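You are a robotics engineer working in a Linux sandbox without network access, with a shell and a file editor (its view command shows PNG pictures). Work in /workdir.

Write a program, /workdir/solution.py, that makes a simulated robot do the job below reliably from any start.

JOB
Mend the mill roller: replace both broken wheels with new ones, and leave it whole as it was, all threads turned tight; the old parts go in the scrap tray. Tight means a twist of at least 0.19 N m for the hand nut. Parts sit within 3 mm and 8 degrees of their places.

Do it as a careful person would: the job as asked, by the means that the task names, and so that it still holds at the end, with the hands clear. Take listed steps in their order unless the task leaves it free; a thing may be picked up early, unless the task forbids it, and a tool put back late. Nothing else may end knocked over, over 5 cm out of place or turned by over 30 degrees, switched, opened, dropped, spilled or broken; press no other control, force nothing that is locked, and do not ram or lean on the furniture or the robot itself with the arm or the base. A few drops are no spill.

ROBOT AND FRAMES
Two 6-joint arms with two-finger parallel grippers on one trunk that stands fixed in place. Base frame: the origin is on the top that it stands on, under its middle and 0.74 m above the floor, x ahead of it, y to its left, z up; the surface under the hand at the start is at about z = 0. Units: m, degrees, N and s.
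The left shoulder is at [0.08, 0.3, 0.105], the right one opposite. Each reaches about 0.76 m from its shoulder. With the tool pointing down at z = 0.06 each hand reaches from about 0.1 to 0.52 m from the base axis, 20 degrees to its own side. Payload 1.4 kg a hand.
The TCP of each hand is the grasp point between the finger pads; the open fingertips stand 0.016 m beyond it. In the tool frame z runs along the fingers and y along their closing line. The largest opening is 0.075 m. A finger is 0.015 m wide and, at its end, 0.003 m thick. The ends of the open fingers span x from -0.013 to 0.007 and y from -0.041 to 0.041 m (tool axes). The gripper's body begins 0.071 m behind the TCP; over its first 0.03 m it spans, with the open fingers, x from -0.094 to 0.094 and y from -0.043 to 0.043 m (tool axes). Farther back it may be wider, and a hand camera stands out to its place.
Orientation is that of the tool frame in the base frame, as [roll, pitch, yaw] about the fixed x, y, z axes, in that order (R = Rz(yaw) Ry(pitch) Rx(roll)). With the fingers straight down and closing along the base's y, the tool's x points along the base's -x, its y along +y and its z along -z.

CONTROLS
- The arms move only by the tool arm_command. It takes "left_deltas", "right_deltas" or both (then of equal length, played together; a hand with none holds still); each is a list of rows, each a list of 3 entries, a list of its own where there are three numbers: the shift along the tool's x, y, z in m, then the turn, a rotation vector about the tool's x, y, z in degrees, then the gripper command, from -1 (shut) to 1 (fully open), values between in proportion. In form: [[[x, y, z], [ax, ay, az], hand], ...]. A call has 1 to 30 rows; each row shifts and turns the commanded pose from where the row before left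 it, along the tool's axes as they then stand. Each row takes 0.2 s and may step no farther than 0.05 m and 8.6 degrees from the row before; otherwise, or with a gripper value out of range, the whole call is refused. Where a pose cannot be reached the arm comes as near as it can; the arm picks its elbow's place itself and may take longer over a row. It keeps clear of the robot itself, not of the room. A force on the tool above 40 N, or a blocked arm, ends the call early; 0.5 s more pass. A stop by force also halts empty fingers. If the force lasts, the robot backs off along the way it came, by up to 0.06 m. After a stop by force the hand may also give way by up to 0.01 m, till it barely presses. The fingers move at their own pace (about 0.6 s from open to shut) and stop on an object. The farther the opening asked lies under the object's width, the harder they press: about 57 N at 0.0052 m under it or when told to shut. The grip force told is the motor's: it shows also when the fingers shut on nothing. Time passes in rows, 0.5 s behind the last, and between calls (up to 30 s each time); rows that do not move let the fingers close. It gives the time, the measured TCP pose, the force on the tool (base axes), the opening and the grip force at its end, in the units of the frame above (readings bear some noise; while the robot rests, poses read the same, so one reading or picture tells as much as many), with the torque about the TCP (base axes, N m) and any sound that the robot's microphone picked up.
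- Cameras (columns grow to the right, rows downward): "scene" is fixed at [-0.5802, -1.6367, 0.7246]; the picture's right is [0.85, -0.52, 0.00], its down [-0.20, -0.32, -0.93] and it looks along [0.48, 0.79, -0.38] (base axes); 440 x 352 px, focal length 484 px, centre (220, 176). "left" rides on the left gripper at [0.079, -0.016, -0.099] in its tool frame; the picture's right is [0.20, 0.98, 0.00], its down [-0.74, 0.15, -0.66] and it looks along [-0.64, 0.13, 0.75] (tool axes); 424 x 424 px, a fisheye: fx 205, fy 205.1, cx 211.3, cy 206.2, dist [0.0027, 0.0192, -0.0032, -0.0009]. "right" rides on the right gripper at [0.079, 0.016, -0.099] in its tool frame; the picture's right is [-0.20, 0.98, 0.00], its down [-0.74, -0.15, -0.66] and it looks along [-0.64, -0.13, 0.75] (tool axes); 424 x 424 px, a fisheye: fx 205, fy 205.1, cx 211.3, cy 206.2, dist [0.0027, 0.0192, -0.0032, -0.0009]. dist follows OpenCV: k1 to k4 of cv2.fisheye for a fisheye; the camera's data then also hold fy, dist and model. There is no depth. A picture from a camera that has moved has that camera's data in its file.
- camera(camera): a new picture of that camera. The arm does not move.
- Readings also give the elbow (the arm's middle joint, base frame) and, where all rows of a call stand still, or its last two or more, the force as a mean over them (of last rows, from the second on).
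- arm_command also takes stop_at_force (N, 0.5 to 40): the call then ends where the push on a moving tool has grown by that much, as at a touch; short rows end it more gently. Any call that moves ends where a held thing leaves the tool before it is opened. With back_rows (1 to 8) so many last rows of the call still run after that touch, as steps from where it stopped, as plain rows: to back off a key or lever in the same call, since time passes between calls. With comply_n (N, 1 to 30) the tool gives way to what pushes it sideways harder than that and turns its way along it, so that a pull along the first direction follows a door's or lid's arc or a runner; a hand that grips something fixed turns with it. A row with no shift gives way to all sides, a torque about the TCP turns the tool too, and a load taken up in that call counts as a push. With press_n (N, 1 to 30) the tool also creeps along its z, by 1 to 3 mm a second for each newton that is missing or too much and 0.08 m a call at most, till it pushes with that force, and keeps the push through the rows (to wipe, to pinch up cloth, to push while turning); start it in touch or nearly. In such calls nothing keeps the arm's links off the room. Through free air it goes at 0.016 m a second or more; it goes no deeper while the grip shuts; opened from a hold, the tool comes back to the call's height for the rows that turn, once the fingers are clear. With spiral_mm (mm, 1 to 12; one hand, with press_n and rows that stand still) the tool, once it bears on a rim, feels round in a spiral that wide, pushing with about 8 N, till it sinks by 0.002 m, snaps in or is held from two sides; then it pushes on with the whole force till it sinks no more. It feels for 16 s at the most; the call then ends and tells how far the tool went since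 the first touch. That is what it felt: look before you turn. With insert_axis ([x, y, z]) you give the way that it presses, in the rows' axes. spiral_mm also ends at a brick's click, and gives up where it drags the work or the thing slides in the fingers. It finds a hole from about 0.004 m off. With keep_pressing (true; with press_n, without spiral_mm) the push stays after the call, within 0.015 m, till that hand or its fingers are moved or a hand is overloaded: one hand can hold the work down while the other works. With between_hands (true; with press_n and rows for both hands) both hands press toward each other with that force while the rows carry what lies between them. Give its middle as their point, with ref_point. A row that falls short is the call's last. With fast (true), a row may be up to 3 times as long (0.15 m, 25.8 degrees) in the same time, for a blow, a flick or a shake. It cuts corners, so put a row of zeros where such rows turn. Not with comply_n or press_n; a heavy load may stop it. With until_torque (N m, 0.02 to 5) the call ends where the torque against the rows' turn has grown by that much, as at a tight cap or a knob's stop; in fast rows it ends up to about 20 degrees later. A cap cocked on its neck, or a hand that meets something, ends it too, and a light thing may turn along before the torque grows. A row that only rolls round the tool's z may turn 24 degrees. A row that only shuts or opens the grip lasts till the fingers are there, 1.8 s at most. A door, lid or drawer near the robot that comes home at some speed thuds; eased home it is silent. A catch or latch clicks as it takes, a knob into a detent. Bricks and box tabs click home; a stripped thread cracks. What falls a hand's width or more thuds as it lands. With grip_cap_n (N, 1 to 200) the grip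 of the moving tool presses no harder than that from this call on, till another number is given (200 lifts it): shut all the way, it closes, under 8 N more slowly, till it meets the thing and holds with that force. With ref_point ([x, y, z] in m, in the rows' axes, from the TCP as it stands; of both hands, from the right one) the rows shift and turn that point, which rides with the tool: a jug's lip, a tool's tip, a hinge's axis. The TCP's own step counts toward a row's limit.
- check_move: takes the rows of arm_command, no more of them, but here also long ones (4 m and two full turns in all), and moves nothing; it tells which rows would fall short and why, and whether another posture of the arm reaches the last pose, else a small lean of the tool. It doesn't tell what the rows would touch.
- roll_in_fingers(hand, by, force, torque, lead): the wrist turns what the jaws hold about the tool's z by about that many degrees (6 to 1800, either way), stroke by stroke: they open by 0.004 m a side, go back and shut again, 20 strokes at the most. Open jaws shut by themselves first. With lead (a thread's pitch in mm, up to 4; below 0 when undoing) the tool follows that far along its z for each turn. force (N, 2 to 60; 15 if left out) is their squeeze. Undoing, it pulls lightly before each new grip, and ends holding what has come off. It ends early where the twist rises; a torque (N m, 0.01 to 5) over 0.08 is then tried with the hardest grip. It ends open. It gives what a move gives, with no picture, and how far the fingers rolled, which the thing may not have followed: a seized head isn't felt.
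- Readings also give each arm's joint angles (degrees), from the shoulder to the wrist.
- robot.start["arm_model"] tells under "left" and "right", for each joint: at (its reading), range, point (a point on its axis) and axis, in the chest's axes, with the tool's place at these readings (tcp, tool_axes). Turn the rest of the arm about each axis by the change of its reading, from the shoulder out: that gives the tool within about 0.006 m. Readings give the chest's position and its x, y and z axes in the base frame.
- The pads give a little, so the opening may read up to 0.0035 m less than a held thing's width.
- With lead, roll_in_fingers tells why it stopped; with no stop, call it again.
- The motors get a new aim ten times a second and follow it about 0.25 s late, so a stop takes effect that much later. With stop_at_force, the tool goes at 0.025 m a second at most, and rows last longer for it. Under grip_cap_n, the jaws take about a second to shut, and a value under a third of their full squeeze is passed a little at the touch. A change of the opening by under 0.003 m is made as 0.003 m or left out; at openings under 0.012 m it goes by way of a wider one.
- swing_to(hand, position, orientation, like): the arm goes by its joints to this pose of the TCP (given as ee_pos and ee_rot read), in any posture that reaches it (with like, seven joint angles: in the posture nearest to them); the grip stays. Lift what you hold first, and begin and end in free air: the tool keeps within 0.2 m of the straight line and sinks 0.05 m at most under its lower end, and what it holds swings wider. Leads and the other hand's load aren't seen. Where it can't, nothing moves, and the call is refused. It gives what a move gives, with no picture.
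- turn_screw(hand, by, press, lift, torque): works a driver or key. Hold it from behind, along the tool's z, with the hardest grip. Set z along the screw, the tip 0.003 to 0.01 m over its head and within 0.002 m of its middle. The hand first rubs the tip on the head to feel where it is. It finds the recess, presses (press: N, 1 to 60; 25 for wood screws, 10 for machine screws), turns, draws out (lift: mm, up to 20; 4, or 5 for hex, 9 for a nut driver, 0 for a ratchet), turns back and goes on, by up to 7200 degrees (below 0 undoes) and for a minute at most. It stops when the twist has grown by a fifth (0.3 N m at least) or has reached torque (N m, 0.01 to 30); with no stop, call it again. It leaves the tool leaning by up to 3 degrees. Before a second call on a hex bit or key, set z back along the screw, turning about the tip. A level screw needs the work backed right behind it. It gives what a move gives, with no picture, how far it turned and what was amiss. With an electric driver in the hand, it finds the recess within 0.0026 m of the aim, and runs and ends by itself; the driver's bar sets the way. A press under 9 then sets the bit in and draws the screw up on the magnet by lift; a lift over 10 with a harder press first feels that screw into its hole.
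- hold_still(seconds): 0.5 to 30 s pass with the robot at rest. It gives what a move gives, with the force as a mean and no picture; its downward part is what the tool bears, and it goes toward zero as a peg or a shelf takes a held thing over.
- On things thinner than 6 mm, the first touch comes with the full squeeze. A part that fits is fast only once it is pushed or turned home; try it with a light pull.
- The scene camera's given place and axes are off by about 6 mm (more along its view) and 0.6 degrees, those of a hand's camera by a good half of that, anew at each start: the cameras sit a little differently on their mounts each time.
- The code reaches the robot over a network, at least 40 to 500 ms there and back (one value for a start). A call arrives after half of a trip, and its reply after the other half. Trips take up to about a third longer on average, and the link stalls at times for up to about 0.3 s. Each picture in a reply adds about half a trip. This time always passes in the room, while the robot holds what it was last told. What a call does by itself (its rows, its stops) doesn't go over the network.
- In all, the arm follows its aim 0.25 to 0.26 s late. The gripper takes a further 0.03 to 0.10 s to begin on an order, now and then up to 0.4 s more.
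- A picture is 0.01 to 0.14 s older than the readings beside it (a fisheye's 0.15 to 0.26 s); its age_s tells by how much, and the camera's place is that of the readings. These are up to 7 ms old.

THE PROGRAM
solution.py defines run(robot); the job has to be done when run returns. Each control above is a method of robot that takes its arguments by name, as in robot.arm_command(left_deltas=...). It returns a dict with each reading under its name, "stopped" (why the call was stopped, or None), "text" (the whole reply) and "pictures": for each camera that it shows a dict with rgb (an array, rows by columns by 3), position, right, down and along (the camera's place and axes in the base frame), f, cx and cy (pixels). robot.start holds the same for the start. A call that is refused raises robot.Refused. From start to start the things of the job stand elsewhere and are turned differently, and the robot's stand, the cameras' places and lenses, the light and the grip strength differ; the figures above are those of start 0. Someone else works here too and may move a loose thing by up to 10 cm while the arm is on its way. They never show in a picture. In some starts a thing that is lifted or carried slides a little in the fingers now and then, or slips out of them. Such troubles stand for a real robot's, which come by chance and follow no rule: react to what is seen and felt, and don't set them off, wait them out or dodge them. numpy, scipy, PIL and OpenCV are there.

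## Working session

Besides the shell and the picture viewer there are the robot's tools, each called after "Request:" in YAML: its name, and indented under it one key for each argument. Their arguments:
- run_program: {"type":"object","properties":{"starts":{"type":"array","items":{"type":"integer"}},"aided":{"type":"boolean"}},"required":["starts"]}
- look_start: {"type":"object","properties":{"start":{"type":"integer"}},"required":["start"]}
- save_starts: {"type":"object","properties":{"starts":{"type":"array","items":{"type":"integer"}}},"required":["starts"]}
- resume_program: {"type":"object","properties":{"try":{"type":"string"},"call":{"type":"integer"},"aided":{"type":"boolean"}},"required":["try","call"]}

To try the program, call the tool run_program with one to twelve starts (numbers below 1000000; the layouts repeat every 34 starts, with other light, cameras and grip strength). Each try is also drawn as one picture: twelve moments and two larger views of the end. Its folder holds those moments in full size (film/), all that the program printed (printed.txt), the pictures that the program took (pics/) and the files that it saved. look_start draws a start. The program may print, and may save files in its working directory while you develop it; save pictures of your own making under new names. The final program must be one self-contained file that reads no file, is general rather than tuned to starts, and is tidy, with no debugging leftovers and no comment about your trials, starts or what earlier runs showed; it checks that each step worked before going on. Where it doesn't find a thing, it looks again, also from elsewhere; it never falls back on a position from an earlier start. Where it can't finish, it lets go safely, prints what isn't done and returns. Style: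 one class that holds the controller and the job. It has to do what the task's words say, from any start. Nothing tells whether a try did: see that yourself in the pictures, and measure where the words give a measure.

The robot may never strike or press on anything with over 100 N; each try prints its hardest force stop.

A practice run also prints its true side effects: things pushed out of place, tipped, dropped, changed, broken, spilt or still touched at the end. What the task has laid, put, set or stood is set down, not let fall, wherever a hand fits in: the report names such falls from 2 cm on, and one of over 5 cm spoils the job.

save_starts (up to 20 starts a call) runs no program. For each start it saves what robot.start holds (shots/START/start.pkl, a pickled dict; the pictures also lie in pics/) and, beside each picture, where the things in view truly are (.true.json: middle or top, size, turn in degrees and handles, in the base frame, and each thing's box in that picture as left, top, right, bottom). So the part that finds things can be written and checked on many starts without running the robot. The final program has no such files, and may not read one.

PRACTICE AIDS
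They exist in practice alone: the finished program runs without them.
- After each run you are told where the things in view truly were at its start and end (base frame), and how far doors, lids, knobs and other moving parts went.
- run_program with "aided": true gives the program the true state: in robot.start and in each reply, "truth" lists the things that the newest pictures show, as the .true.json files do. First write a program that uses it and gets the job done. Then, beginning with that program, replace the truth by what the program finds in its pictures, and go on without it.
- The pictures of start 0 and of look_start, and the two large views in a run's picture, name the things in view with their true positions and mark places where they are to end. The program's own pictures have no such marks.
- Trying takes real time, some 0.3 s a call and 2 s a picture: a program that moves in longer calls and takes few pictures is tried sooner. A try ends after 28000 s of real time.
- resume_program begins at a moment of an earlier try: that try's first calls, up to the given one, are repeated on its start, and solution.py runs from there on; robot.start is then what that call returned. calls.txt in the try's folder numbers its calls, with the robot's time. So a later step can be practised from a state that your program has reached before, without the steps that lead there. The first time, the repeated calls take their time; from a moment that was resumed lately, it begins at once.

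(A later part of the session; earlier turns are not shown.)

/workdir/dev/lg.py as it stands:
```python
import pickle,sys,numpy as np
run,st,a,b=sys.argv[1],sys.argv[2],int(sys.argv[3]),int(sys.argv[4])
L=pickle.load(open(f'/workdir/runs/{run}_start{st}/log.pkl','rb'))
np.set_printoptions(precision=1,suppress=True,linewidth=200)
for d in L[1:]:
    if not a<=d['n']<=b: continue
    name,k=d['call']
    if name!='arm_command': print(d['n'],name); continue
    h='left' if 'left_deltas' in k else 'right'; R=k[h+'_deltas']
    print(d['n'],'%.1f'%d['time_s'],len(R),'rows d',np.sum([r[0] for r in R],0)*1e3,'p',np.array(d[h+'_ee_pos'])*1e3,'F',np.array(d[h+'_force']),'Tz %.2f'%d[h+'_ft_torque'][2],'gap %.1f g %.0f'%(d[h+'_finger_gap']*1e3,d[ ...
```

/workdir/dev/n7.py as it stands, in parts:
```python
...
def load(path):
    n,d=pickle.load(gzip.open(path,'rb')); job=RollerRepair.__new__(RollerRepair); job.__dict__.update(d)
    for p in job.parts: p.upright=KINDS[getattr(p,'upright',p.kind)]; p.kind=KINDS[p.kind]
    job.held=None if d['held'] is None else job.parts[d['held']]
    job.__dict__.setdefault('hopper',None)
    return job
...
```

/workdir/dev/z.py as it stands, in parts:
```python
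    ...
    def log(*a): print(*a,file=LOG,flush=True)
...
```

```bash
cd /workdir; cat src/cc_colours.py; cat dev/z.py dev/z1.py dev/z2.py dev/r2.py mk.sh; ls runs | tail -14; cat /tmp/lg.py
```

```text
# ---------------------------------------------------------------- colours and kinds of parts

def log_colours(view):
    """Per pixel the logarithms of red/green, blue/green and green."""
    rgb = cv2.GaussianBlur(view.rgb.astype(np.float32), (0, 0), 0.8) + 8
    return np.log(np.dstack([rgb[..., 0] / rgb[..., 1], rgb[..., 2] / rgb[..., 1], rgb[..., 1]]))


def wood_colour(views, error):
    """The colour of the table top, which fills most of what the camera sees steeply below it."""
    steep = [sight_lines(view, true_camera(view, error), all_pixels(view))[..., 2] < -0.7 for view in views]
    seen = np.concatenate([log_colours(view)[lens_mask(view) & mask] for view, mask in zip(views, steep)])
    colour = np.array([0.2, -0.37])
    for tolerance in (0.35, 0.2, 0.1):
        near = np.linalg.norm(seen[:, :2] - colour, axis=1) < tolerance
        colour = np.median(seen[near, :2], axis=0) if near.any() else colour
    return colour


def tints(view, wood):
    """The picture's colours relative to the table top's, which only looks paler where it is overexposed."""
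    tint = log_colours(view) - [*wood, 0]
    glare = (view.rgb[..., 1] > 245) & (view.rgb[..., 2] < 215)
    tint[glare, :2] = tint[glare, :2].clip((0, -math.inf), 0)
    table = lens_mask(view) & (np.abs(tint[..., :2]) < 0.06).all(-1)
    return tint - [0, 0, np.median(tint[table, 2]) if table.any() else 5.0]


def is_table(tint):
    red, blue, bright = np.moveaxis(tint, -1, 0)
    return (blue < 0.11) & (red - blue - 0.2 * np.maximum(bright, -0.3) < 0.19) & (red > -0.25)


def is_blue(tint):
    return tint[..., 1] - tint[..., 0] > 0.85


def is_red(tint):
    return tint[..., 0] > 0.4


def is_silver(tint):
    return (tint[..., 1] > 0.13) & (tint[..., 0] < 0.03) & (tint[..., 2] > -0.55) & ~is_blue(tint)


def is_yellow(tint):
    return (tint[..., 1] < -0.3) & (tint[..., 0] < 0.1)


def is_black(tint):
    return (tint[..., 2] < -0.6) & (tint[..., 1] > 0.1) & (tint[..., 0] < 0.05) & ~is_blue(tint)


def is_rusty(tint):
    return (tint[..., 0] > 0.12) & (tint[..., 0] < 0.35) & (tint[..., 2] < -0.4) & (tint[..., 1] < 0.12)


def new_kind(name, colour, outline, close_outline, radius, height, width, grip, teeth, period=90, on_ledge=False,
             slack=0.004, room=0.015, tilt=0, middle=None, upturned=None):
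    """outline: on the table; close_outline: before any background; width: where it is held, give or take slack;
    room: how much wider the fingers come down round it; grip: the fingertips' height above its foot;
    period: its symmetry; on_ledge: the fingertips rest on something there; upturned: its kind when upside down."""
    return SimpleNamespace(**locals(), opening=min(width + slack + room, FULL_GAP))


def resting_nut(tilt, middle, grip, period):
    """The nut as it comes to rest after a fall: tilted so far, with the middle of its knob at this height."""
    outline = partial(tilted_nut_outline, tilt=tilt, height=middle)
    return new_kind("hand nut", is_blue, outline, outline, 0.024, middle + 0.024, 0.0473, grip, 1, period,
                    on_ledge=grip == 0, tilt=tilt, middle=middle)


UPTURNED_WHEEL = new_kind("new wheel", is_silver, upturned_wheel_outline, None,
                          0.029, 0.017, 0.0555, 0.007, 8, tilt=180, middle=0.0133)
UPTURNED_GEAR = new_kind("gear", is_black, partial(gear_outline, raised=GEAR.height - GEAR.disc), None,
                         0.0285, 0.015, 0.0552, 0.005, 20, tilt=180, middle=0.01)
NEW_WHEEL = new_kind("new wheel", is_silver, wheel_outline, close_wheel_outline,
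                     0.029, 0.017, 0.0305, WHEEL.disc, 8, on_ledge=True, room=0.007, upturned=UPTURNED_WHEEL)
OLD_WHEEL = new_kind("broken wheel", is_rusty, broken_wheel_outline, close_wheel_outline,
                     0.029, 0.017, 0.0305, WHEEL.disc, 8, on_ledge=True)
FALLEN_WHEEL = new_kind("broken wheel", is_rusty, broken_wheel_outline, close_wheel_outline,
                        0.029, 0.017, 0.049, 0.0, 1, on_ledge=True, slack=0.011)
RING = new_kind("spacer", is_yellow, spacer_outline, partial(spacer_outline, contrast=ANY_CHANGE),
                0.015, 0.0098, 0.0285, 0.003, 1)
DRIVE_GEAR = new_kind("gear", is_black, gear_outline, partial(gear_outline, contrast=ANY_CHANGE),
                      0.0285, 0.015, 0.0552, 0.0025, 20, upturned=UPTURNED_GEAR)
HAND_NUT = new_kind("hand nut", is_blue, nut_outline, nut_outline, 0.024, 0.0275, 0.0473, 0.003, 5, period=72)
NUT_ON_SIDE = resting_nut(90, 0.02, 0.016, 360)
RESTING_NUTS = (resting_nut(0, NUT.middle, 0.003, 72), resting_nut(65, 0.02, 0.016, 360), NUT_ON_SIDE,
                resting_nut(180, 0.007, 0.0, 72))
LEANS = range(-35, 45, 5)
# The parts that come off, from the top down, with the height of each one's seat.
PILE = ((HAND_NUT, NUT_SEAT), (DRIVE_GEAR, 0.133), (RING, 0.123), (OLD_WHEEL, 0.1065),
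        (RING, 0.0965), (OLD_WHEEL, 0.08))


def alike_turns(kind):
    """The turns at which a part's teeth look the same, but its square bore doesn't."""
    return np.arange(0, kind.period, 360 / kind.teeth)


def new_part(kind, seat):
    """pose: of its foot, if known; exact: whether that is more than a sighting; hold: its pose in the tool."""
    return SimpleNamespace(kind=kind, upright=kind, seat=seat, pose=None, exact=True, hold=None, last_place=None)


def resting_poses(kind, pose, roller):
    """How a part may lie at about this pose: by the roller, it may also lean on the plate or lie on it."""
    local = compose(invert(roller), pose)[0][:2]
    beyond, side = max(zip(np.abs(local) - PLATE[:2], (0, 1)))
    slope = PLATE[2] / (kind.radius + np.clip(beyond, 0, kind.radius))
    tilt = turn(math.degrees(math.asin(slope)) * np.cross(UP, np.sign(local[side]) * roller[1][:, side]))
    leaning, on_plate = (pose[0] + slope * kind.radius * UP, tilt @ pose[1]), shifted(pose, PLATE[2] * UP)
    return [pose] + [leaning] * int(beyond < kind.radius + 0.008) + [on_plate] * int(beyond < 0.015)


def nut_posture(view, wood, place):
    """The kind and the pose of the resting nut whose outline lies nearest to the edge of the blue at this place."""
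    blue = is_blue(tints(view, wood))
    border = all_pixels(view)[blue & ~ndimage.binary_erosion(blue) & view.usable]
    options = [(math.inf, HAND_NUT, level_pose(place))]
    shifts = MM * grid(around(15, 1.5), around(15, 1.5), [0])
    for kind in RESTING_NUTS if len(border) else ():
        turns = around(kind.period / 2, 6)
        pose = search_pose(view, view.camera, kind.outline, level_pose(place), shifts, turns, view.usable)
        pose = fit_pose(view, view.camera, kind.outline, pose, (3, 3, 1, 1, 1, 3), view.usable).pose
        camera = compose(invert(pose), view.camera)
        uv = pixels(view, camera, kind.outline(camera[0]).points)
        gaps = np.linalg.norm(uv[:, None] - border, axis=-1).clip(0, 10)
        options.append((gaps.min(0).mean() + gaps.min(1).mean(), kind if kind.tilt else HAND_NUT, levelled(pose)))
    return min(options, key=lambda option: option[0])[1:]


def disc_posture(view, kind, poses):
    """The kind and the pose of a wheel or gear near one of these poses: upright, unless it clearly isn't."""
    shifts = MM * grid(around(15, 1.2), around(15, 1.2), [0])
    upright, upturned = (best_fit(view, option.outline, poses, shifts, 45, (3, 3, 3, 1, 1, 3), alike_turns(kind))
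                         for option in (kind, kind.upturned))
    return (kind.upturned, upturned.pose) if upturned.good > upright.good + 3 else (kind, upright.pose)


def ways_to_hold(kind, pose, direction):
    """The (cost, heading, lean) of each way to hold a part that lies in this direction from the arm.

    What has fallen over is taken leaning far, to be tipped by leaning the other way; else it can only be moved.
    """
    if kind.tilt:
        return [(cost, yaw_of(pose) + lobe + back, lean)
                for lobe in range(0, 360, min(kind.period, 360 // kind.teeth))
                for cost, back, lean in ((0, 0, -35), (0, 180, 45), (60, 0, 5), (60, 180, 5))]
    step = 36 if kind is HAND_NUT else 6
    first = direction + wrap(yaw_of(pose) - direction, step)
    return [(((lean - 15) / 8) ** 2, heading, lean) for heading in first + around(108, step) for lean in LEANS]


def grasp(kind, pose, heading, lean):
    """The tool pose that holds a part resting at this pose; the nut's widest place isn't its middle."""
    axes, slant = attitude(heading, lean), math.sin(math.radians(lean))
    along_lobe = math.cos(math.radians(5 * (heading - yaw_of(pose))))
    ahead = 0.005 * along_lobe - 0.002 if kind is HAND_NUT else 0.0
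    if kind.tilt:
        ahead = 0.007 * (slant - (kind.colour is is_blue) * along_lobe * math.cos(math.radians(kind.tilt)))
    tips = about_z(heading) @ [ahead, 0, kind.grip + FINGER[2, 0] * abs(slant)]
    return compose((pose[0], pose[1] @ about_z(-yaw_of(pose))), (tips - TIP * axes[:, 2], axes))


def tipped(kind, hold, lean):
    """The kind and hold of what has fallen over, as it will stand on its edge when the hand leans the other way."""
    standing_disc = SimpleNamespace(**{**vars(kind), "tilt": 90, "middle": kind.radius})
    on_edge, outward = (NUT_ON_SIDE, 45) if kind.colour is is_blue else (standing_disc, 55)
    axes = (attitude(0, outward) if lean < 0 else attitude(180, -35)).T
    return on_edge, (hold[0] + kind.middle * hold[1][:, 2] - on_edge.middle * axes[:, 2], axes)
import traceback, functools
def instrument():
    C=RollerRepair
    def wrap_(name,after):
        f=getattr(C,name)
        @functools.wraps(f)
        def g(self,*a,**k):
            r=f(self,*a,**k); after(self,r,*a,**k); return r
        setattr(C,name,g)
    def T(s): return '%4d %4.0fs'%(s.robot.n,s.readings.get('time_s',0))
    def P(p): return '(%.1f %.1f %.1f|%.1f t%.1f)'%(*(p[0]/MM),yaw_of(p),tilt_of(p)) if p is not None else None
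    def log(*a): print(*a,file=LOG,flush=True)
    def ex(s,r,view,o,poses,span,swing,*a):
        pose=poses[0]
        kind=[k for k in KINDS.values() if o in (k.outline,k.close_outline)][0]
        f=max(FITS[-len(poses)*(len(a[1]) if len(a)>1 else 1):],key=lambda f:f.good); del FITS[:]; log(T(s),'examine#%d'%len(EX),kname(kind),'HELD' if s.held else 'exp',P(pose),'got',P(f.pose),'share %.2f good %d'%(f.share,f.good),'' if r is not None else 'REJECT')
        v=SimpleNamespace(**vars(view)); EX.append((v,kname(kind),pose,bool(s.held),swing,f.pose))
    wrap_('examine',ex)
    wrap_('calibrate',lambda s,r,*a:log(T(s),'calibrate',r,s.hand,P(s.roller),s.arm.error.round(1)))
    wrap_('seen_on_shaft',lambda s,r,p:log(T(s),'on shaft',p.kind.name,P(r)))
    wrap_('survey',lambda s,r,*a:log(T(s),'survey tray',P(s.tray)))
    f2=C.find
    def find(s,p):
        was=p.pose; f2(s,p)
        if was is None: log(T(s),'find',p.kind.name,P(p.pose))
    C.find=find
    wrap_('best_grasp',lambda s,r,p,m:log(T(s),'grasp',p.kind.name,'roll %.0f lean %d'%(wrap(r[0]-azimuth(s.hand,p.pose[0])),r[1])))
    wrap_('nut_range',lambda s,r:log(T(s),'nut range',r[0],np.array(r[1:])-azimuth(s.hand,s.roller[0])))
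    wrap_('take',lambda s,r,p:log(T(s),'take gap %.1f'%(s.read('finger_gap')/MM),'at',P(p.pose),'hold',p.hold[0]/MM))
    wrap_('press',lambda s,r,*a,**k:log(T(s),'press',a,{x:y for x,y in k.items() if x!='poses'},P(compose(s.tool(),s.held.hold)) if s.held else '',s.read('force')))
    f1=C.lose
    def lose(s,p,how):
        if s.held: log(T(s),'SLIP',s.held.kind.name,P(compose(s.tool(),s.held.hold)))
        f1(s,p,how)
    C.lose=lose
    wrap_('turn_nut',lambda s,r,n,a,**k:log(T(s),'turn %.0f'%a,P(n.pose),'T %.2f'%s.read('ft_torque')[2],s.read('force'),(r or '')[28:60]))
    wrap_('nut_is_free',lambda s,r:r and log(T(s),'nut free'))
    f0=C.send
    def send(s,*a,**k):
        r=f0(s,*a,**k)
        if r and 'torque' not in r: log(T(s),'STOP',r[:110],P(s.tool()))
        for key in s.readings:
            if 'out of reach' in key: log(T(s),'OOR',str(s.readings[key])[:120],P(s.tool()))
        snd=[l[:100] for l in s.readings['text'].split('\n') if any(w in l for w in('sound','heard','thud','click','crack'))]
        if snd: log(T(s),snd)
        return r
    C.send=send
    for n in ('remove','mount'):
        def mk(n):
            f=getattr(C,n)
            def g(s,p):
                i=[q is p for q in s.parts].index(True); log(T(s),'==',n,p.kind.name,i); save(s,'%s%d_%d'%(n,i,s.robot.n))
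                try: return f(s,p)
                except InterruptedError as e: log(T(s),'TROUBLE',e); raise
            setattr(C,n,g)
        mk(n)
def kname(k): return k.name+(' %d'%k.tilt if k.tilt else '')+(' F' if k is FALLEN_WHEEL else '')
KINDS={kname(k):k for k in (NEW_WHEEL,OLD_WHEEL,FALLEN_WHEEL,RING,DRIVE_GEAR,HAND_NUT,UPTURNED_GEAR,UPTURNED_WHEEL,*RESTING_NUTS[1:])}
def save(s,name):
    import copy
    d={k:v for k,v in s.__dict__.items() if k not in('robot','last_fit','readings')}
    ps=[SimpleNamespace(**{**vars(p),'kind':kname(p.kind),'upright':kname(p.upright)}) for p in s.parts]
    d['held']=[p is s.held for p in s.parts].index(True) if s.held else None; d['parts']=ps
    if s.chart is not None: d['chart']=SimpleNamespace(**{k:(v.astype(np.float32) if v.dtype==float else v) for k,v in vars(s.chart).items()})
    import gzip
    pickle.dump((s.robot.n,d),gzip.open(f'ck_{name}.pkz','wb',1))
def revive(robot,path):
    import gzip
    n,d=pickle.load(gzip.open(path,'rb')); job=RollerRepair.__new__(RollerRepair); job.__dict__.update(d)
    for p in job.parts: p.upright=KINDS[getattr(p,'upright',p.kind)]; p.kind=KINDS[p.kind]
    job.held=None if d['held'] is None else job.parts[d['held']]
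    job.robot=Logged(robot,n); job.readings=robot.start; job.__dict__.setdefault('hopper',None); job.__dict__.setdefault('knocks',0)
    return job
def finish(job):
    save(job,'end'); pickle.dump(EX,open('ex.pkl','wb'))
    pickle.dump([{k:v for k,v in d.items() if k not in('pictures',)} for d in job.robot.log],open('log.pkl','wb'))
FITS=[]
_fp=fit_pose
def fit_pose(*a,**k):
    FITS.append(_fp(*a,**k)); return FITS[-1]
EX=[]; LOG=open('trace.txt','w')
instrument()
def run(robot):
    job=RollerRepair(Logged(robot))
    try: job.mend()
    except Exception: print(traceback.format_exc()[-600:])
    finally: finish(job)
SH=[]
def shaft_hook(n):
    f=getattr(RollerRepair,n)
    def g(s,p):
        r=f(s,p)
        if r:
            radius=np.linalg.norm(s.roller[0]-FOOT[s.hand])
            s.travel(s.perch(azimuth(s.hand,s.roller[0]),radius,0.21))
            SH.append((s.look(),s.wood,s.roller,[(kname(q.upright),q.seat,bool(s.is_mounted(q))) for q in s.parts],n))
            pickle.dump(SH,open('sh.pkl','wb'))
        return r
    setattr(RollerRepair,n,g)
shaft_hook('remove'); shaft_hook('mount')
def run(robot):
    job=revive(robot,CK)
    try:
        part=job.parts[PART]
        print(job.persist(partial(getattr(job,STEP),part)), job.persist(job.withdraw))
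    except Exception: print(traceback.format_exc()[-900:])
    finally: finish(job)
#!/bin/bash
cd /workdir; cat src/*.py dev/harness.py "$@" > solution.py; python3 -m py_compile solution.py
054_start699
054_start700
054_start701
054_start702
055_start703
055_start704
055_start705
055_start706
055_start708
055_start709
055_start710
055_start711
055_start712
055_start713
import pickle, numpy as np, sys
L=pickle.load(open(sys.argv[1]+'/log.pkl','rb')); h=sys.argv[2]; R=[tuple(map(int,a.split('-'))) for a in sys.argv[3:]]
for d in L:
    if any(a<=d.get('n',0)<=b for a,b in R) and h+'_force' in d:
        c=d['call']; print(d['n'],len(c[1].get(h+'_deltas',[])),{k:v for k,v in c[1].items() if k not in(h+'_deltas','insert_axis')},d[h+'_ee_pos'],d[h+'_force'],d[h+'_joint angles'],d[h+'_finger_gap'],d[h+'_grasp_force'],d['stopped'] or '',[str(d[k])[:80] for k in d if 'reach' in k] or '')
```

```bash
cd /workdir; cat runs/055_start705/printed.txt | tail -12; tail -12 runs/055_start705/trace.txt; python3 /tmp/lg.py runs/055_start705 right 284-296
```

```text
~~~~~~~^^^^^^^^^^^^^^^^^^^^^^^^^^
  File "solution.py", line 167, in true_tool
    return compose(foot_error(hand, error), arm_chain(hand, q + joint_errors(hand, q, error))[3])
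                                                                ~~~~~~~~~~~~^^^^^^^^^^^^^^^^
  File "solution.py", line 157, in joint_errors
    shoulder, elbow, wrist, (tcp, axes) = arm_chain(hand, q)
                                          ~~~~~~~~~^^^^^^^^^
  File "solution.py", line 118, in arm_chain
    frame = about_z(side * q[0])
                           ~^^^
TypeError: 'NoneType' object is not subscriptable

 252  456s == remove spacer 4
 252  456s grasp spacer roll -1 lean 15
 262  470s take gap 28.4 at (229.6 -195.9 96.5|-89.5 t0.0) hold [ 2.45  0.   20.42]
 267  481s press (4,) {} (354.6 -130.6 -1.5|-120.3 t0.4) [-0.2 -0.4  1. ]
 271  487s == remove broken wheel 5
 271  487s grasp broken wheel roll -1 lean 15
 280  500s press (2,) {'rows': 5}  [ 0.5 -0.1  0.9]
 281  502s take gap 30.4 at (229.6 -195.9 82.5|-89.5 t0.0) hold [ 2.08  0.   24.77]
 286  513s press (4,) {} (199.9 -462.1 6.6|160.9 t0.2) [ 1.4 -0.6  3.7]
 290  521s == mount new wheel 6
 291  522s grasp new wheel roll -1 lean 20
 292  526s OOR row 16 (row 16: joint 4 at its end (1 is at the shoulder); short by 0.003 m and 0.0 degrees) (264.1 183.0 102.0|-114.3 t159.0)
285 5 {} [0.1919, -0.4575, 0.0354] [0.6, -0.2, 0.5] [-47.6, -14.0, 0.0, 136.7, 46.0, 100.7, 30.7] 0.0304 33.1  
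286 8 {'press_n': 4} [0.1917, -0.4581, 0.0299] [1.4, -0.6, 3.7] [-47.6, -13.5, 0.0, 137.6, 44.4, 100.8, 30.6] 0.0304 34.0  
287 2 {'grip_cap_n': 200} [0.1915, -0.4582, 0.0297] [0.8, 0.2, 1.8] [-47.8, -13.5, 0.0, 137.6, 44.4, 100.7, 30.6] 0.0444 0.0  
288 3 {} [0.192, -0.4572, 0.0777] [-0.8, -0.6, -1.5] [-47.5, -16.6, 0.0, 128.6, 56.6, 100.8, 30.7] 0.0444 0.0  
289 20 {} [0.2287, -0.2051, 0.2079] [0.8, 0.0, 0.4] [30.6, -17.8, 0.0, 99.5, 83.1, 91.3, -0.6] 0.0444 0.1  
291 2 {'grip_cap_n': 200} [0.2295, -0.2059, 0.2076] [-1.3, -0.8, -0.6] [30.3, -17.7, 0.0, 99.5, 83.1, 91.2, -0.7] 0.0416 0.1  
292 18 {} [0.2676, 0.1749, 0.1139] [-1.0, -1.3, 0.4] [66.7, 60.1, 0.0, 16.0, 82.7, 91.3, 1.5] 0.0416 0.1  ['row 16 (row 16: joint 4 at its end (1 is at the shoulder); short by 0.003 m and ']
```

```bash
cd /workdir; cat runs/055_start710/printed.txt | tail -12; grep -n -B10 -A12 SLIP runs/055_start710/trace.txt | cut -c1-200
```

```text
Trying again: the hand nut slipped out of the fingers
Giving up: a hand nut was not found
Not done: take off the hand nut, take off the gear, take off the spacer, take off the broken wheel, take off the spacer, take off the broken wheel, put on the new wheel, put on the spacer, put on the new wheel, put on the spacer, put on the gear, put on the hand nut.
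29- 126  239s examine#11 hand nut exp (212.3 -149.9 155.3|155.3 t0.0) got (212.1 -149.6 155.5|156.0 t0.5) share 0.79 good 61 
30- 129  247s turn 144 (212.2 -149.8 156.1|-60.6 t0.0) T -0.02 [-2.8 -0.9 -0.9] 
31- 134  256s examine#12 hand nut exp (212.2 -149.8 156.1|-60.6 t0.0) got (213.0 -149.9 155.6|-59.8 t0.7) share 0.79 good 61 
32- 137  263s turn 144 (212.4 -149.8 156.2|83.6 t0.0) T -0.01 [-2.8 -1.7  0.5] 
33- 142  272s examine#13 hand nut exp (212.4 -149.8 156.2|83.6 t0.0) got (212.6 -150.0 156.2|82.4 t0.6) share 0.74 good 58 
34- 145  280s turn 145 (212.4 -149.9 156.8|-132.6 t0.0) T -0.03 [-2.8 -0.7  0.4] 
35- 150  288s examine#14 hand nut exp (212.4 -149.9 156.8|-132.6 t0.0) got (212.7 -149.7 156.8|-131.7 t0.5) share 0.79 good 61 
36- 153  296s turn 143 (212.5 -149.8 157.4|11.5 t0.0) T -0.04 [-0.7 -0.7  0.5] 
37- 154  297s nut free
38- 154  297s take gap 47.3 at (211.9 -150.8 161.9|11.5 t0.2) hold [-7.34  0.   22.69]
39: 156  301s SLIP hand nut (118.1 -118.7 212.5|-26.9 t7.1)
40- 156  301s TROUBLE the hand nut slipped out of the fingers
41- 156  301s == remove hand nut 0
42- 173  325s survey tray (177.9 -449.3 0.0|90.0 t0.0)
43- 183  344s survey tray (174.9 -449.0 0.0|90.0 t0.0)
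44- 197  368s survey tray (178.4 -449.3 0.0|90.0 t0.0)
45- 211  394s survey tray (177.2 -449.9 0.0|90.0 t0.0)
```

```bash
cd /workdir; ls runs/055_start710 runs/055_start710/film | head -60; python3 /tmp/lg.py runs/055_start710 right 154-158; python3 - <<'E'
import pickle
L=pickle.load(open('/workdir/runs/055_start710/log.pkl','rb'))
for d in L:
    if d.get('n') in (156,157): print(d['text'][:900])
E
grep -h SLIP runs/05*/trace.txt | cut -c1-100; grep -l SLIP runs/05*/trace.txt
```

```text
runs/055_start710:
calls.txt
ck_end.pkz
ck_remove0_156.pkz
ck_remove0_46.pkz
ex.pkl
film
film.png
log.pkl
pics
printed.txt
solution.py
trace.txt

runs/055_start710/film:
00_0s.png
01_23s.png
02_45s.png
03_71s.png
04_89s.png
05_117s.png
06_139s.png
07_177s.png
08_214s.png
09_272s.png
10_325s.png
11_397s.png
154 3 {} [0.2256, -0.1542, 0.1833] [-2.6, -1.3, -2.5] [39.4, -12.0, 0.0, 100.7, 86.1, 73.1, -76.4] 0.0473 26.4  
155 2 {} [0.2253, -0.1534, 0.2002] [1.0, 0.9, 1.8] [39.4, -17.8, 0.0, 101.8, 83.2, 72.9, -76.2] 0.0473 26.1  
156 15 {} [0.1194, -0.1245, 0.2363] [0.1, -0.3, -0.9] [67.8, -25.3, 0.0, 98.3, 82.2, 83.9, -8.6] 0.0182 0.1 stopped in row 6 (right hand): the held thing left the tool; the commanded pose is now the measured one 
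157 2 {'grip_cap_n': 200} [0.1196, -0.1246, 0.2363] [-0.4, 0.1, 0.8] [67.8, -25.3, 0.0, 98.3, 82.2, 83.9, -8.6] 0.0751 0.0  
158 4 {} [0.1134, -0.1369, 0.2409] [-1.0, 0.1, -2.1] [68.4, -28.7, 0.0, 99.1, 83.2, 86.4, -0.2] 0.0751 0.0  
time_s: 300.8
left_ee_pos: [0.2593, 0.4989, 0.3285]
left_ee_rot: [-179.8, 39.3, -135.3]
left_force: [-0.5, -0.5, 0.0]
left_ft_torque: [0.01, 0.02, 0.03]
left_finger_gap: 0.0751
left_grasp_force: 0.1
left_joint angles: [-45.1, -8.2, 0.0, 67.8, 81.1, 89.6, -0.3]
left_elbow: [0.0481, 0.2871, 0.3661]
right_ee_pos: [0.1194, -0.1245, 0.2363]
right_ee_rot: [177.9, 25.3, -102.7]
right_force: [0.1, -0.3, -0.9]
right_ft_torque: [0.06, -0.01, 0.01]
right_finger_gap: 0.0182
right_grasp_force: 0.1
right_joint angles: [67.8, -25.3, 0.0, 98.3, 82.2, 83.9, -8.6]
right_elbow: [0.025, -0.386, 0.344]
right joints allow a turn about the tool's z of: [140.0, -120.0]
chest position: [-0.0001, 0.0001, 0.1049]
chest axes: [[1.0, 0.0, 0.0], [0.0, 1.0, 0.0], [0.0, 0.0, 1.0]]
heard: thud, thud, thud
stopped in row 6 (right hand): the held thing left the tool; the commanded pose is now the measured one
time_s: 302.3
left_ee_pos: [0.2593, 0.4989, 0.3285]
left_ee_rot: [-179.8, 39.3, -135.3]
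left_force: [0.7, -0.1, -0.1]
left_mean force: [-0.29, 0.23, -0.15]
left_ft_torque: [0.01, -0.01, -0.03]
left_finger_gap: 0.0751
left_grasp_force: 0.0
left_joint angles: [-45.1, -8.2, 0.0, 67.8, 81.1, 89.6, -0.3]
left_elbow: [0.0481, 0.2871, 0.3661]
right_ee_pos: [0.1196, -0.1246, 0.2363]
right_ee_rot: [177.9, 25.3, -102.8]
right_force: [-0.4, 0.1, 0.8]
right_mean force: [0.24, 0.09, -0.01]
right_ft_torque: [-0.05, -0.01, 0.02]
right_finger_gap: 0.0751
right_grasp_force: 0.0
right_joint angles: [67.8, -25.3, 0.0, 98.3, 82.2, 83.9, -8.6]
right_elbow: [0.025, -0.386, 0.344]
right joints allow a turn about the tool's z of: [140.0, -120.0]
chest position: [-0.0001, 0.0001, 0.1049]
chest axes: [[1.0, 0.0, 0.0], [0.0, 1.0, 0.0], [0.0, 0.0, 1.0]]
 395  735s SLIP gear (98.4 57.4 -19.4|174.2 t3.1)
 213  364s SLIP gear (210.0 -201.5 168.8|90.6 t0.6)
 266  410s SLIP hand nut (119.8 -201.2 183.2|152.7 t7.7)
 322  491s SLIP hand nut (121.2 -199.4 184.5|153.3 t9.8)
 402  607s SLIP hand nut (112.7 -198.1 184.8|-99.7 t12.1)
 493  738s SLIP hand nut (122.1 -199.3 186.2|-134.7 t9.9)
 152  292s SLIP hand nut (203.3 -144.7 177.8|-53.7 t7.3)
 259  479s SLIP broken wheel (202.9 -148.4 148.3|90.3 t0.5)
 204  370s SLIP gear (222.8 -170.8 203.8|98.7 t5.3)
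 156  301s SLIP hand nut (118.1 -118.7 212.5|-26.9 t7.1)
 211  393s SLIP gear (215.0 -197.2 170.4|90.4 t0.6)
 261  473s SLIP broken wheel (216.5 -196.9 157.7|90.6 t0.7)
runs/050_start492/trace.txt
runs/053_start689/trace.txt
runs/054_start687/trace.txt
runs/054_start690/trace.txt
runs/054_start695/trace.txt
runs/055_start710/trace.txt
runs/055_start711/trace.txt
```

View /workdir/runs/055_start710/film.png

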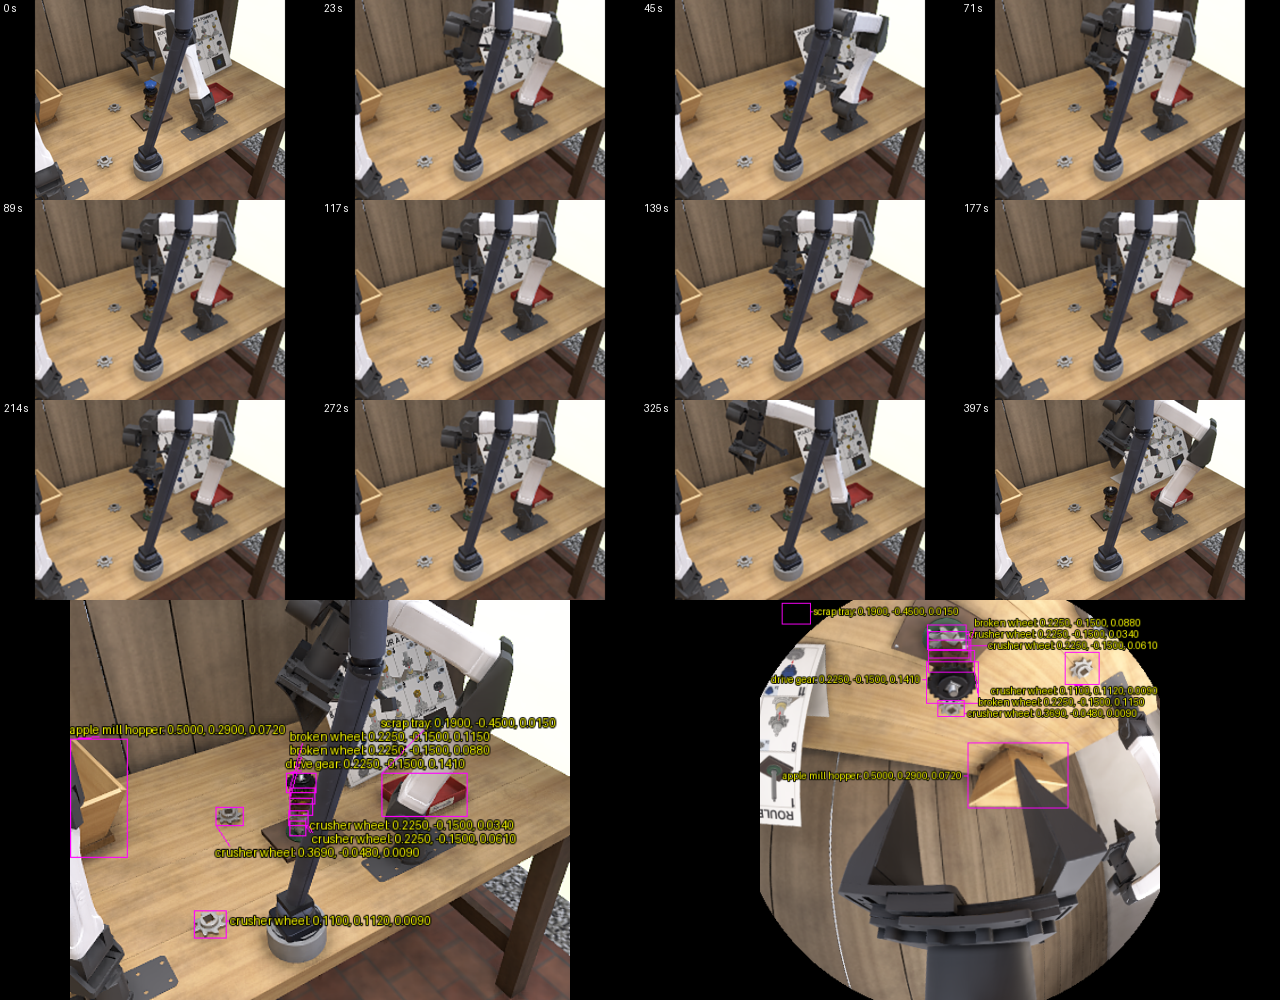

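```bash
cd /workdir; for d in runs/05[345]*; do echo -n "$(basename $d) $(grep -m1 calibrate $d/trace.txt | awk '{print $5,$6,$7}') :"; grep 'press (4,) {} (' $d/trace.txt | head -6 | awk '{printf " %s,%s", $6,$7}' | tr -d '(' | sed 's/\.[0-9]//g'; echo; done
```

```text
053_start680 right (239.4 -195.2 : 199,-58 143,10 100,-62 208,-466 355,-94 208,-535
053_start681 right (220.5 -198.7 : 379,-185 338,-105 123,55 186,-533 212,27 187,-464
053_start682 left (203.3 160.3 : 329,228 170,-0 280,299 470,370 322,116 420,321
053_start683 right (227.8 -198.8 : 266,-55 350,-56 100,-63 195,-465 126,75 196,-536
053_start685 right (212.4 -147.7 : 137,-9 190,56 259,-283 182,-483 94,-103 180,-414
053_start688 right (234.6 -197.0 : 130,-30 240,11 328,-31 202,-459 256,-334 201,-530
053_start689 right (210.5 -202.3 : 170,-64 265,-55 337,-105 179,-537 417,-169 179,-468
053_start691 right (212.1 -199.5 : 177,-46 266,-55 98,-82 180,-465 349,-165 179,-535
053_start694 left (194.0 161.9 : 329,227 353,129 265,56 403,326 279,300 454,378
053_start697 left (192.1 160.7 : 330,227 133,29 353,130 458,372 280,299 408,323
053_start698 right (224.6 -201.1 : 156,-36 368,-156 123,54 189,-535 219,44 189,-465
053_start707 right (225.5 -154.5 : 132,-30 219,-21 125,73 191,-487 313,-46 191,-417
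054_start684 right (215.7 -148.7 : 170,1 125,73 240,-283 181,-481 228,62 181,-413
054_start686 right (209.9 -203.3 : 286,-73 98,-82 119,36 172,-468 386,-148 172,-537
054_start687 right (120.9 -202.5 : 290,-106 162,-17 256,-21 84,-536 362,-190 86,-467
054_start690 right (204.6 -150.2 : 233,-6 154,49 321,-116 175,-485 327,-33
054_start692 right (235.2 -144.4 : 132,-28 229,-5 257,-282 205,-480 125,74 204,-409
054_start693 right (216.1 -151.9 : 98,-83 123,54 370,-82 184,-484 303,-10 185,-413
054_start695 right (215.8 -198.4 : 265,-55 176,20 370,-82 184,-534 129,95 185,-464
054_start696 right (233.4 -198.0 : 266,-55 213,26 120,34 202,-466 365,-42 202,-537
054_start699 right (226.0 -196.1 : 122,-67 219,-69 339,-104 196,-461 94,99 197,-531
054_start700 right (220.7 -202.2 : 200,-56 287,-73 149,27 187,-535 399,-176 188,-465
054_start701 right (237.4 -201.5 : 201,-57 142,10 321,-81 204,-467 117,-89 203,-537
054_start702 right (230.4 -194.4 : 209,-40 146,27 303,-8 200,-530 405,-140 200,-462
055_start703 right (210.4 -203.0 : 177,-46 97,-83 221,45 176,-467 366,-43 176,-538
055_start704 right (221.7 -146.0 : 137,-8 304,-9 129,95 192,-409 371,-82 192,-480
055_start705 right (230.3 -197.0 : 302,-59 117,-89 119,35 201,-531 354,-130 199,-462
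055_start706 right (219.0 -194.1 : 200,-57 143,10 290,-24 189,-531 228,61 187,-461
055_start708 right (215.4 -200.0 : 122,-66 232,-53 328,-30 184,-532 131,96 184,-462
055_start709 right (228.9 -196.4 : 200,-58 116,-87 300,-59 196,-463 250,29 198,-535
055_start710 right (212.3 -151.2 :
055_start711 right (216.6 -198.5 : 126,-50 379,-183 338,-104 183,-463 118,33 183,-533
055_start712 right (220.8 -195.6 : 199,-57 142,9 116,-87 189,-532 286,-74 188,-461
055_start713 right (226.3 -201.5 : 121,-68 220,-69 278,11 190,-535 388,-110 190,-465
```

```bash
cd /workdir; cat runs/055_start708/printed.txt; grep -v -e ' turn ' -e 'hand nut exp' runs/055_start708/trace.txt | cut -c1-190 | head -150
```

```text
Trying again: stopped in row 3 (right hand): the force on the tool passed its limit at 49 N (the readings are from after the stop); the commanded pose is now the measured one
Trying again: the spacer is not where it was
The roller is mended.
  30   50s calibrate True right (215.4 -200.0 0.0|-89.7 t0.0) [-0.   0.1 -0.9  1.4 -0.7  0.5  0.  -0.   0.   0.3 -1.  -2.3  0.3  0.7 -0.1  0.1  0.4  0.4  0.1 -0.3 -0.1]
  44   82s survey tray (183.6 -498.3 0.0|90.0 t0.0)
  45   84s find new wheel (262.8 40.6 12.0|0.0 t0.0)
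  46   85s find new wheel (161.3 14.1 12.0|0.0 t0.0)
  46   85s == remove hand nut 0
  46   85s nut range 15 [-62.5   7.5]
 468  813s nut free
 468  813s take gap 47.3 at (215.2 -199.6 161.5|-31.6 t0.1) hold [ 4.85  0.   20.  ]
 473  824s press (4,) {} (122.8 -66.3 0.4|3.6 t0.2) [ 1.  -0.1  1.8]
 477  832s == remove gear 1
 477  832s grasp gear roll -27 lean 15
 485  848s take gap 55.0 at (214.8 -199.7 133.0|-89.7 t0.0) hold [ 1.   -0.   20.08]
 491  862s press (4,) {} (232.5 -53.2 -2.5|-71.6 t0.2) [ 0.9 -0.7 -0.2]
 495  869s == remove spacer 2
 495  869s grasp spacer roll -27 lean 20
 503  884s take gap 28.5 at (214.8 -199.7 123.0|-89.7 t0.0) hold [ 2.11 -0.   21.52]
 509  900s press (4,) {} (328.3 -30.8 -5.5|-81.6 t0.3) [1.5 0.6 2.3]
 513  907s == remove broken wheel 3
 513  907s grasp broken wheel roll -27 lean 20
 524  926s press (2,) {'rows': 5}  [1.6 0.5 1. ]
 525  928s take gap 30.5 at (214.8 -199.7 109.1|-89.7 t0.0) hold [ 1.63 -0.   25.44]
 531  945s press (4,) {} (184.1 -532.2 3.5|-157.5 t0.1) [-1.8  2.7  6.8]
 535  953s == remove spacer 4
 535  953s grasp spacer roll -27 lean 25
 543  970s take gap 28.5 at (214.8 -199.7 96.5|-89.7 t0.0) hold [ 2.62 -0.   21.67]
 549  985s press (4,) {} (131.0 96.1 -6.5|-15.5 t0.7) [-1.6 -1.3  6.9]
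 553  994s == remove broken wheel 5
 553  994s grasp broken wheel roll -27 lean 25
 564 1014s press (2,) {'rows': 5}  [-0.2 -1.   2.1]
 565 1016s take gap 30.5 at (214.8 -199.7 81.3|-89.7 t0.0) hold [ 3.43  0.   25.14]
 571 1031s press (4,) {} (184.5 -462.9 4.3|-178.7 t0.2) [-1.9  2.8 10.3]
 575 1041s == mount new wheel 6
 576 1043s grasp new wheel roll 1 lean 15
 578 1048s examine#58 new wheel exp (259.9 35.0 0.0|0.0 t0.0) got (263.6 40.5 -5.5|10.0 t1.4) share 0.88 good 93 
 579 1051s grasp new wheel roll -43 lean 25
 581 1056s examine#59 new wheel exp (263.6 40.5 -5.5|10.0 t0.0) got (261.4 43.0 -5.6|10.6 t0.6) share 0.84 good 81 
 587 1066s press (2,) {'rows': 5}  [-0.9 -2.1  2.6]
 588 1068s take gap 30.5 at (261.4 43.0 -4.3|10.6 t0.0) hold [ 4.37 -0.   25.07]
 591 1075s examine#60 new wheel HELD (213.3 -200.1 170.9|0.6 t0.7) got (215.2 -200.1 168.8|-1.8 t1.7) share 0.67 good 77 
 597 1086s press (6,) {'rows': 10} (213.4 -199.4 137.2|0.5 t0.3) [-2.3 -0.9 10.1]
 598 1088s STOP stopped in row 3 (right hand): the force on the tool passed its limit at 49 N (the readings are from after the (206.5 -201.2 155.4|-173.8 t153.7)
 599 1089s TROUBLE stopped in row 3 (right hand): the force on the tool passed its limit at 49 N (the readings are from after the stop); the commanded pose is now the measured one
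 599 1089s == mount new wheel 6
 601 1094s examine#61 new wheel HELD (216.6 -198.7 171.6|89.8 t5.7) got (217.2 -196.8 168.9|86.3 t5.7) share 0.82 good 94 
 607 1105s press (6,) {'rows': 10} (216.0 -201.8 141.6|90.2 t0.8) [-1.4 -2.4  3.5]
 609 1110s press (6,) {} (215.7 -202.2 81.3|89.9 t0.5) [-1.  -1.6  8.6]
 613 1118s == mount spacer 4
 614 1120s grasp spacer roll 13 lean 20
 616 1126s examine#62 spacer exp (131.0 96.1 0.0|-15.5 t0.0) got (128.5 90.5 0.0|-12.5 t0.0) share 0.00 good 0 REJECT
 616 1126s examine#63 spacer exp (131.0 96.1 0.0|0.0 t0.0) got (126.8 87.7 0.0|24.0 t0.0) share 0.00 good 0 REJECT
 617 1128s TROUBLE the spacer is not where it was
 617 1128s == mount spacer 4
 620 1132s find spacer (201.7 96.4 12.0|0.0 t0.0)
 621 1135s grasp spacer roll 2 lean 15
 623 1138s examine#64 spacer exp (202.2 92.6 0.0|0.0 t0.0) got (204.4 98.5 -8.9|-8.6 t0.8) share 0.88 good 67 
 624 1141s grasp spacer roll 29 lean 20
 626 1145s examine#65 spacer exp (204.4 98.5 -8.9|-8.6 t0.0) got (204.8 99.4 -8.9|-8.0 t0.9) share 0.96 good 73 
 631 1154s take gap 28.8 at (204.8 99.4 -8.9|-8.0 t0.0) hold [ 1.99 -0.   20.45]
 634 1162s examine#66 spacer HELD (214.8 -200.4 168.1|-89.1 t0.5) got (213.6 -200.6 170.3|-91.4 t3.0) share 0.83 good 49 
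 639 1171s press (6,) {'rows': 10} (215.4 -200.6 130.2|-89.7 t0.1) [-1.1 -0.4  0.5]
 641 1176s press (6,) {} (214.8 -199.1 94.3|-89.4 t0.4) [-1.3 -0.2  8. ]
 645 1182s == mount new wheel 7
 646 1184s grasp new wheel roll -0 lean 15
 648 1189s examine#67 new wheel exp (160.8 10.1 0.0|0.0 t0.0) got (163.7 12.8 -2.9|-0.2 t1.0) share 0.88 good 91 
 649 1191s grasp new wheel roll 24 lean 20
 651 1195s examine#68 new wheel exp (163.7 12.8 -2.9|-0.2 t0.0) got (165.8 12.0 -3.1|-1.3 t0.8) share 0.94 good 91 
 657 1205s press (2,) {'rows': 5}  [0.5 1.3 0.8]
 658 1207s take gap 30.5 at (165.8 12.0 -1.6|-1.3 t0.0) hold [ 3.57  0.   24.67]
 661 1215s examine#69 new wheel HELD (212.2 -202.9 171.4|-89.6 t0.3) got (214.3 -202.7 169.4|-90.3 t0.8) share 0.71 good 81 
 666 1224s press (6,) {'rows': 10} (213.5 -200.5 133.5|-90.0 t0.1) [0.8 0.8 1.5]
 668 1229s press (6,) {} (213.3 -199.5 108.1|-89.5 t0.4) [-1.3 -0.6  8.7]
 672 1235s == mount spacer 2
 673 1238s grasp spacer roll -31 lean 20
 675 1242s examine#70 spacer exp (328.3 -30.8 0.0|-81.6 t0.0) got (328.2 -30.8 -6.6|-81.9 t1.0) share 0.96 good 73 
 675 1242s examine#71 spacer exp (323.4 -32.6 0.0|0.0 t0.0) got (328.2 -30.8 -6.6|8.3 t1.0) share 0.96 good 73 
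 676 1245s grasp spacer roll -31 lean 20
 678 1248s examine#72 spacer exp (328.2 -30.8 -6.6|8.3 t0.0) got (328.7 -30.8 -6.3|9.1 t0.9) share 0.99 good 75 
 683 1257s take gap 28.5 at (328.7 -30.8 -6.3|9.1 t0.0) hold [ 2.42  0.   21.32]
 686 1264s examine#73 spacer HELD (213.8 -202.5 170.3|0.4 t0.3) got (215.6 -202.7 171.3|-3.1 t0.6) share 0.92 good 55 
 692 1274s press (6,) {'rows': 10} (214.5 -200.0 132.2|0.1 t0.2) [0.8 1.4 2.3]
 694 1278s press (6,) {} (214.4 -199.5 121.3|0.2 t0.3) [-2.1 -0.5  3.8]
 698 1285s == mount gear 1
 699 1287s grasp gear roll -37 lean 15
 701 1292s examine#74 gear exp (232.5 -53.2 0.0|-71.6 t0.0) got (232.1 -54.5 -2.5|-72.5 t1.6) share 0.87 good 82 
 701 1292s grasp gear roll -31 lean 15
 703 1296s examine#75 gear exp (232.1 -54.5 -2.5|-72.5 t0.0) got (232.4 -54.0 -2.6|-72.3 t1.1) share 0.86 good 80 
 708 1305s take gap 55.3 at (232.4 -54.0 -2.6|-72.3 t0.0) hold [ 1.24 -0.   19.98]
 711 1312s examine#76 gear HELD (215.3 -200.6 172.2|-89.0 t0.5) got (213.3 -200.9 168.1|-92.8 t2.9) share 0.91 good 77 
 713 1315s examine#77 gear HELD (214.2 -199.1 169.6|-90.5 t0.1) got (214.2 -198.9 169.5|-90.6 t0.3) share 0.92 good 79 
 720 1327s press (6,) {'rows': 10} (215.0 -199.9 134.3|-90.3 t0.2) [-0.1  1.7  0.9]
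 721 1330s press (6,) {} (215.1 -200.3 133.4|-90.3 t0.4) [-1.8  0.5  6.6]
 725 1336s == mount hand nut 0
 726 1338s grasp hand nut roll 1 lean 15
 728 1342s grasp hand nut roll 1 lean 15
 734 1353s take gap 47.0 at (122.6 -67.5 -0.9|3.7 t0.0) hold [ 3.28  0.   19.76]
 737 1361s examine#80 hand nut HELD (214.3 -202.7 169.0|-59.5 t0.6) got (215.6 -203.0 168.8|-60.3 t0.9) share 0.87 good 47 
 742 1371s press (4,) {} (215.5 -201.7 158.2|8.2 t0.2) [2.6 0.1 6.5]
 743 1373s press (4,) {'rows': 2} (214.2 -200.8 157.6|-9.5 t0.5) [ 3.2 -2.9  6. ]
 744 1375s press (4,) {'rows': 2} (213.7 -200.7 157.7|-27.9 t0.3) [-0.6 -0.2  6.3]
 745 1377s press (4,) {'rows': 2} (213.6 -200.4 157.4|-46.5 t0.4) [-3.1  0.2  5.6]
 746 1379s press (4,) {'rows': 2} (213.0 -199.0 157.1|-64.9 t0.5) [-0.8 -0.2  8.8]
 747 1381s press (4,) {'rows': 2} (213.4 -198.7 157.1|-83.0 t0.8) [-2.4 -2.3  6.9]
 748 1383s press (4,) {'rows': 2} (213.7 -197.5 157.0|-102.0 t0.4) [-3.9 -3.1 -0.6]
 750 1386s nut range 15 [-65.   12.5]
```

```bash
cd /workdir; python3 /tmp/lg.py runs/055_start708 right 592-599 606-609; python3 - <<'E'
import pickle
L=pickle.load(open('/workdir/runs/055_start708/log.pkl','rb'))
for d in L:
    if d.get('n') in (598,): print(d['text'][380:1300]); print(d['call'])
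E
grep -h STOP runs/05*/trace.txt | grep -v 'left the tool' | cut -c1-200
```

```text
592 2 {} [0.2186, -0.1979, 0.1915] [1.6, 0.4, 1.2] [38.6, -28.7, 0.0, 111.3, 74.4, 104.3, 30.4] 0.0305 32.5  
593 2 {} [0.22, -0.198, 0.191] [0.0, -0.1, 0.3] [38.4, -28.8, 0.0, 111.5, 73.9, 104.3, 30.3] 0.0305 31.9  
594 3 {} [0.2189, -0.1968, 0.1802] [2.0, -0.5, 1.0] [39.1, -29.5, 0.0, 114.4, 72.0, 104.5, 30.3] 0.0305 32.9  
595 2 {} [0.22, -0.1975, 0.1799] [-1.1, 1.4, 1.9] [38.4, -29.5, 0.0, 114.5, 71.8, 104.0, 30.0] 0.0305 32.3  
596 2 {} [0.2193, -0.1972, 0.1779] [0.8, 0.1, 2.0] [38.7, -29.8, 0.0, 115.1, 71.2, 104.1, 30.0] 0.0305 32.3  
597 10 {'press_n': 6} [0.2179, -0.1972, 0.1646] [-2.3, -0.9, 10.1] [38.8, -31.1, 0.0, 118.9, 68.6, 104.0, 30.1] 0.0305 32.5  
598 7 {} [0.2178, -0.1981, 0.1585] [-0.1, -0.2, -1.6] [38.7, -32.5, 0.0, 121.1, 66.8, 103.9, 29.4] 0.0305 32.4 stopped in row 3 (right hand): the force on the tool passed its limit at 49 N (the readings are from after the stop); the commanded pose is now the measured one 
599 1 {} [0.2182, -0.1978, 0.1643] [-1.3, 0.4, -2.7] [38.6, -31.2, 0.0, 119.0, 68.6, 103.9, 29.6] 0.0305 32.5  
606 2 {} [0.2266, -0.2024, 0.177] [0.4, -0.6, -2.2] [21.4, -21.4, 0.0, 109.5, 83.2, 65.7, -73.1] 0.0305 32.0  
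607 10 {'press_n': 6} [0.2267, -0.2047, 0.1669] [-1.4, -2.4, 3.5] [21.4, -22.1, 0.0, 112.2, 81.2, 66.4, -73.2] 0.0305 31.4  
608 7 {} [0.2267, -0.2051, 0.1111] [0.9, -0.4, 1.0] [21.0, -23.3, 0.0, 125.7, 69.5, 66.1, -73.3] 0.0305 31.5  
609 8 {'press_n': 6} [0.2266, -0.2051, 0.1067] [-1.0, -1.6, 8.6] [21.1, -23.5, 0.0, 126.9, 68.3, 66.1, -73.1] 0.0305 32.2  
ce: [-0.1, -0.2, -1.6]
right_ft_torque: [0.0, 0.03, 0.04]
right_finger_gap: 0.0305
right_grasp_force: 32.4
right_joint angles: [38.7, -32.5, 0.0, 121.1, 66.8, 103.9, 29.4]
right_elbow: [-0.035, -0.3761, 0.328]
right joints allow a turn about the tool's z of: [90.0, -170.0]
chest position: [0.0001, -0.0002, 0.105]
chest axes: [[1.0, 0.0, 0.0], [0.0, 1.0, 0.0], [0.0, 0.0, 1.0]]
stops so far: 1, the hardest at 49 N
stopped in row 3 (right hand): the force on the tool passed its limit at 49 N (the readings are from after the stop); the commanded pose is now the measured one
('arm_command', {'right_deltas': [[[0.0037511503653810396, -5.230373458725568e-05, 0.007786923549438322], [0.05603859207768249, 0.021996988623464137, 0.024933613181074704], -1.0], [[0.0037478526678913493, -4.8423936403696466e-05, 0.0077938878887869115], [0.056887451237919655, 0.021572150173681536, 0.02493433782549506], -1.0], [[0.0037488118430413775, -4.3274726679282116e-05, 0.007801428702685145], [0.0572194838695458, 0.02221243572785034, 0.024767907206919553], -1.0], [[0.0037500586354642096, -3.8195852055250556e-05, 0.007809293270100864], [0.05756365256846588, 0.022872361767538405, 0.024594768279815726], -1.0], [[0.0037516539549983796, -3.321736688091659e-05, 0.00781749892131153], [0.05792311702129733, 0.02355731931679464, 0.024413305052703047], -1.0], [[0.0037536681933083016, -2.8374918509238567e-05, 0.007826063031006657], [0.05830134595147704, 0.024273208651168825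, 0.024221735340704882], -1.0], [[0.0, 0.0, 0.0], [0.0, 0.0, 0.0], -1.0]]})
 293  537s STOP stopped in row 4 (right hand): it sank and bears again, or is held from two sides; the commanded pose is now t (209.9 -149.1 115.0|-132.0 t169.8)
 318  579s STOP stopped in row 4 (left hand): it sank and bears again, or is held from two sides; the commanded pose is now th (193.4 163.3 114.8|146.3 t164.6)
 360  603s STOP stopped in row 4 (right hand): it sank and bears again, or is held from two sides; the commanded pose is now t (220.7 -146.7 155.0|-134.2 t163.4)
 598 1088s STOP stopped in row 3 (right hand): the force on the tool passed its limit at 49 N (the readings are from after the (206.5 -201.2 155.4|-173.8 t153.7)
```

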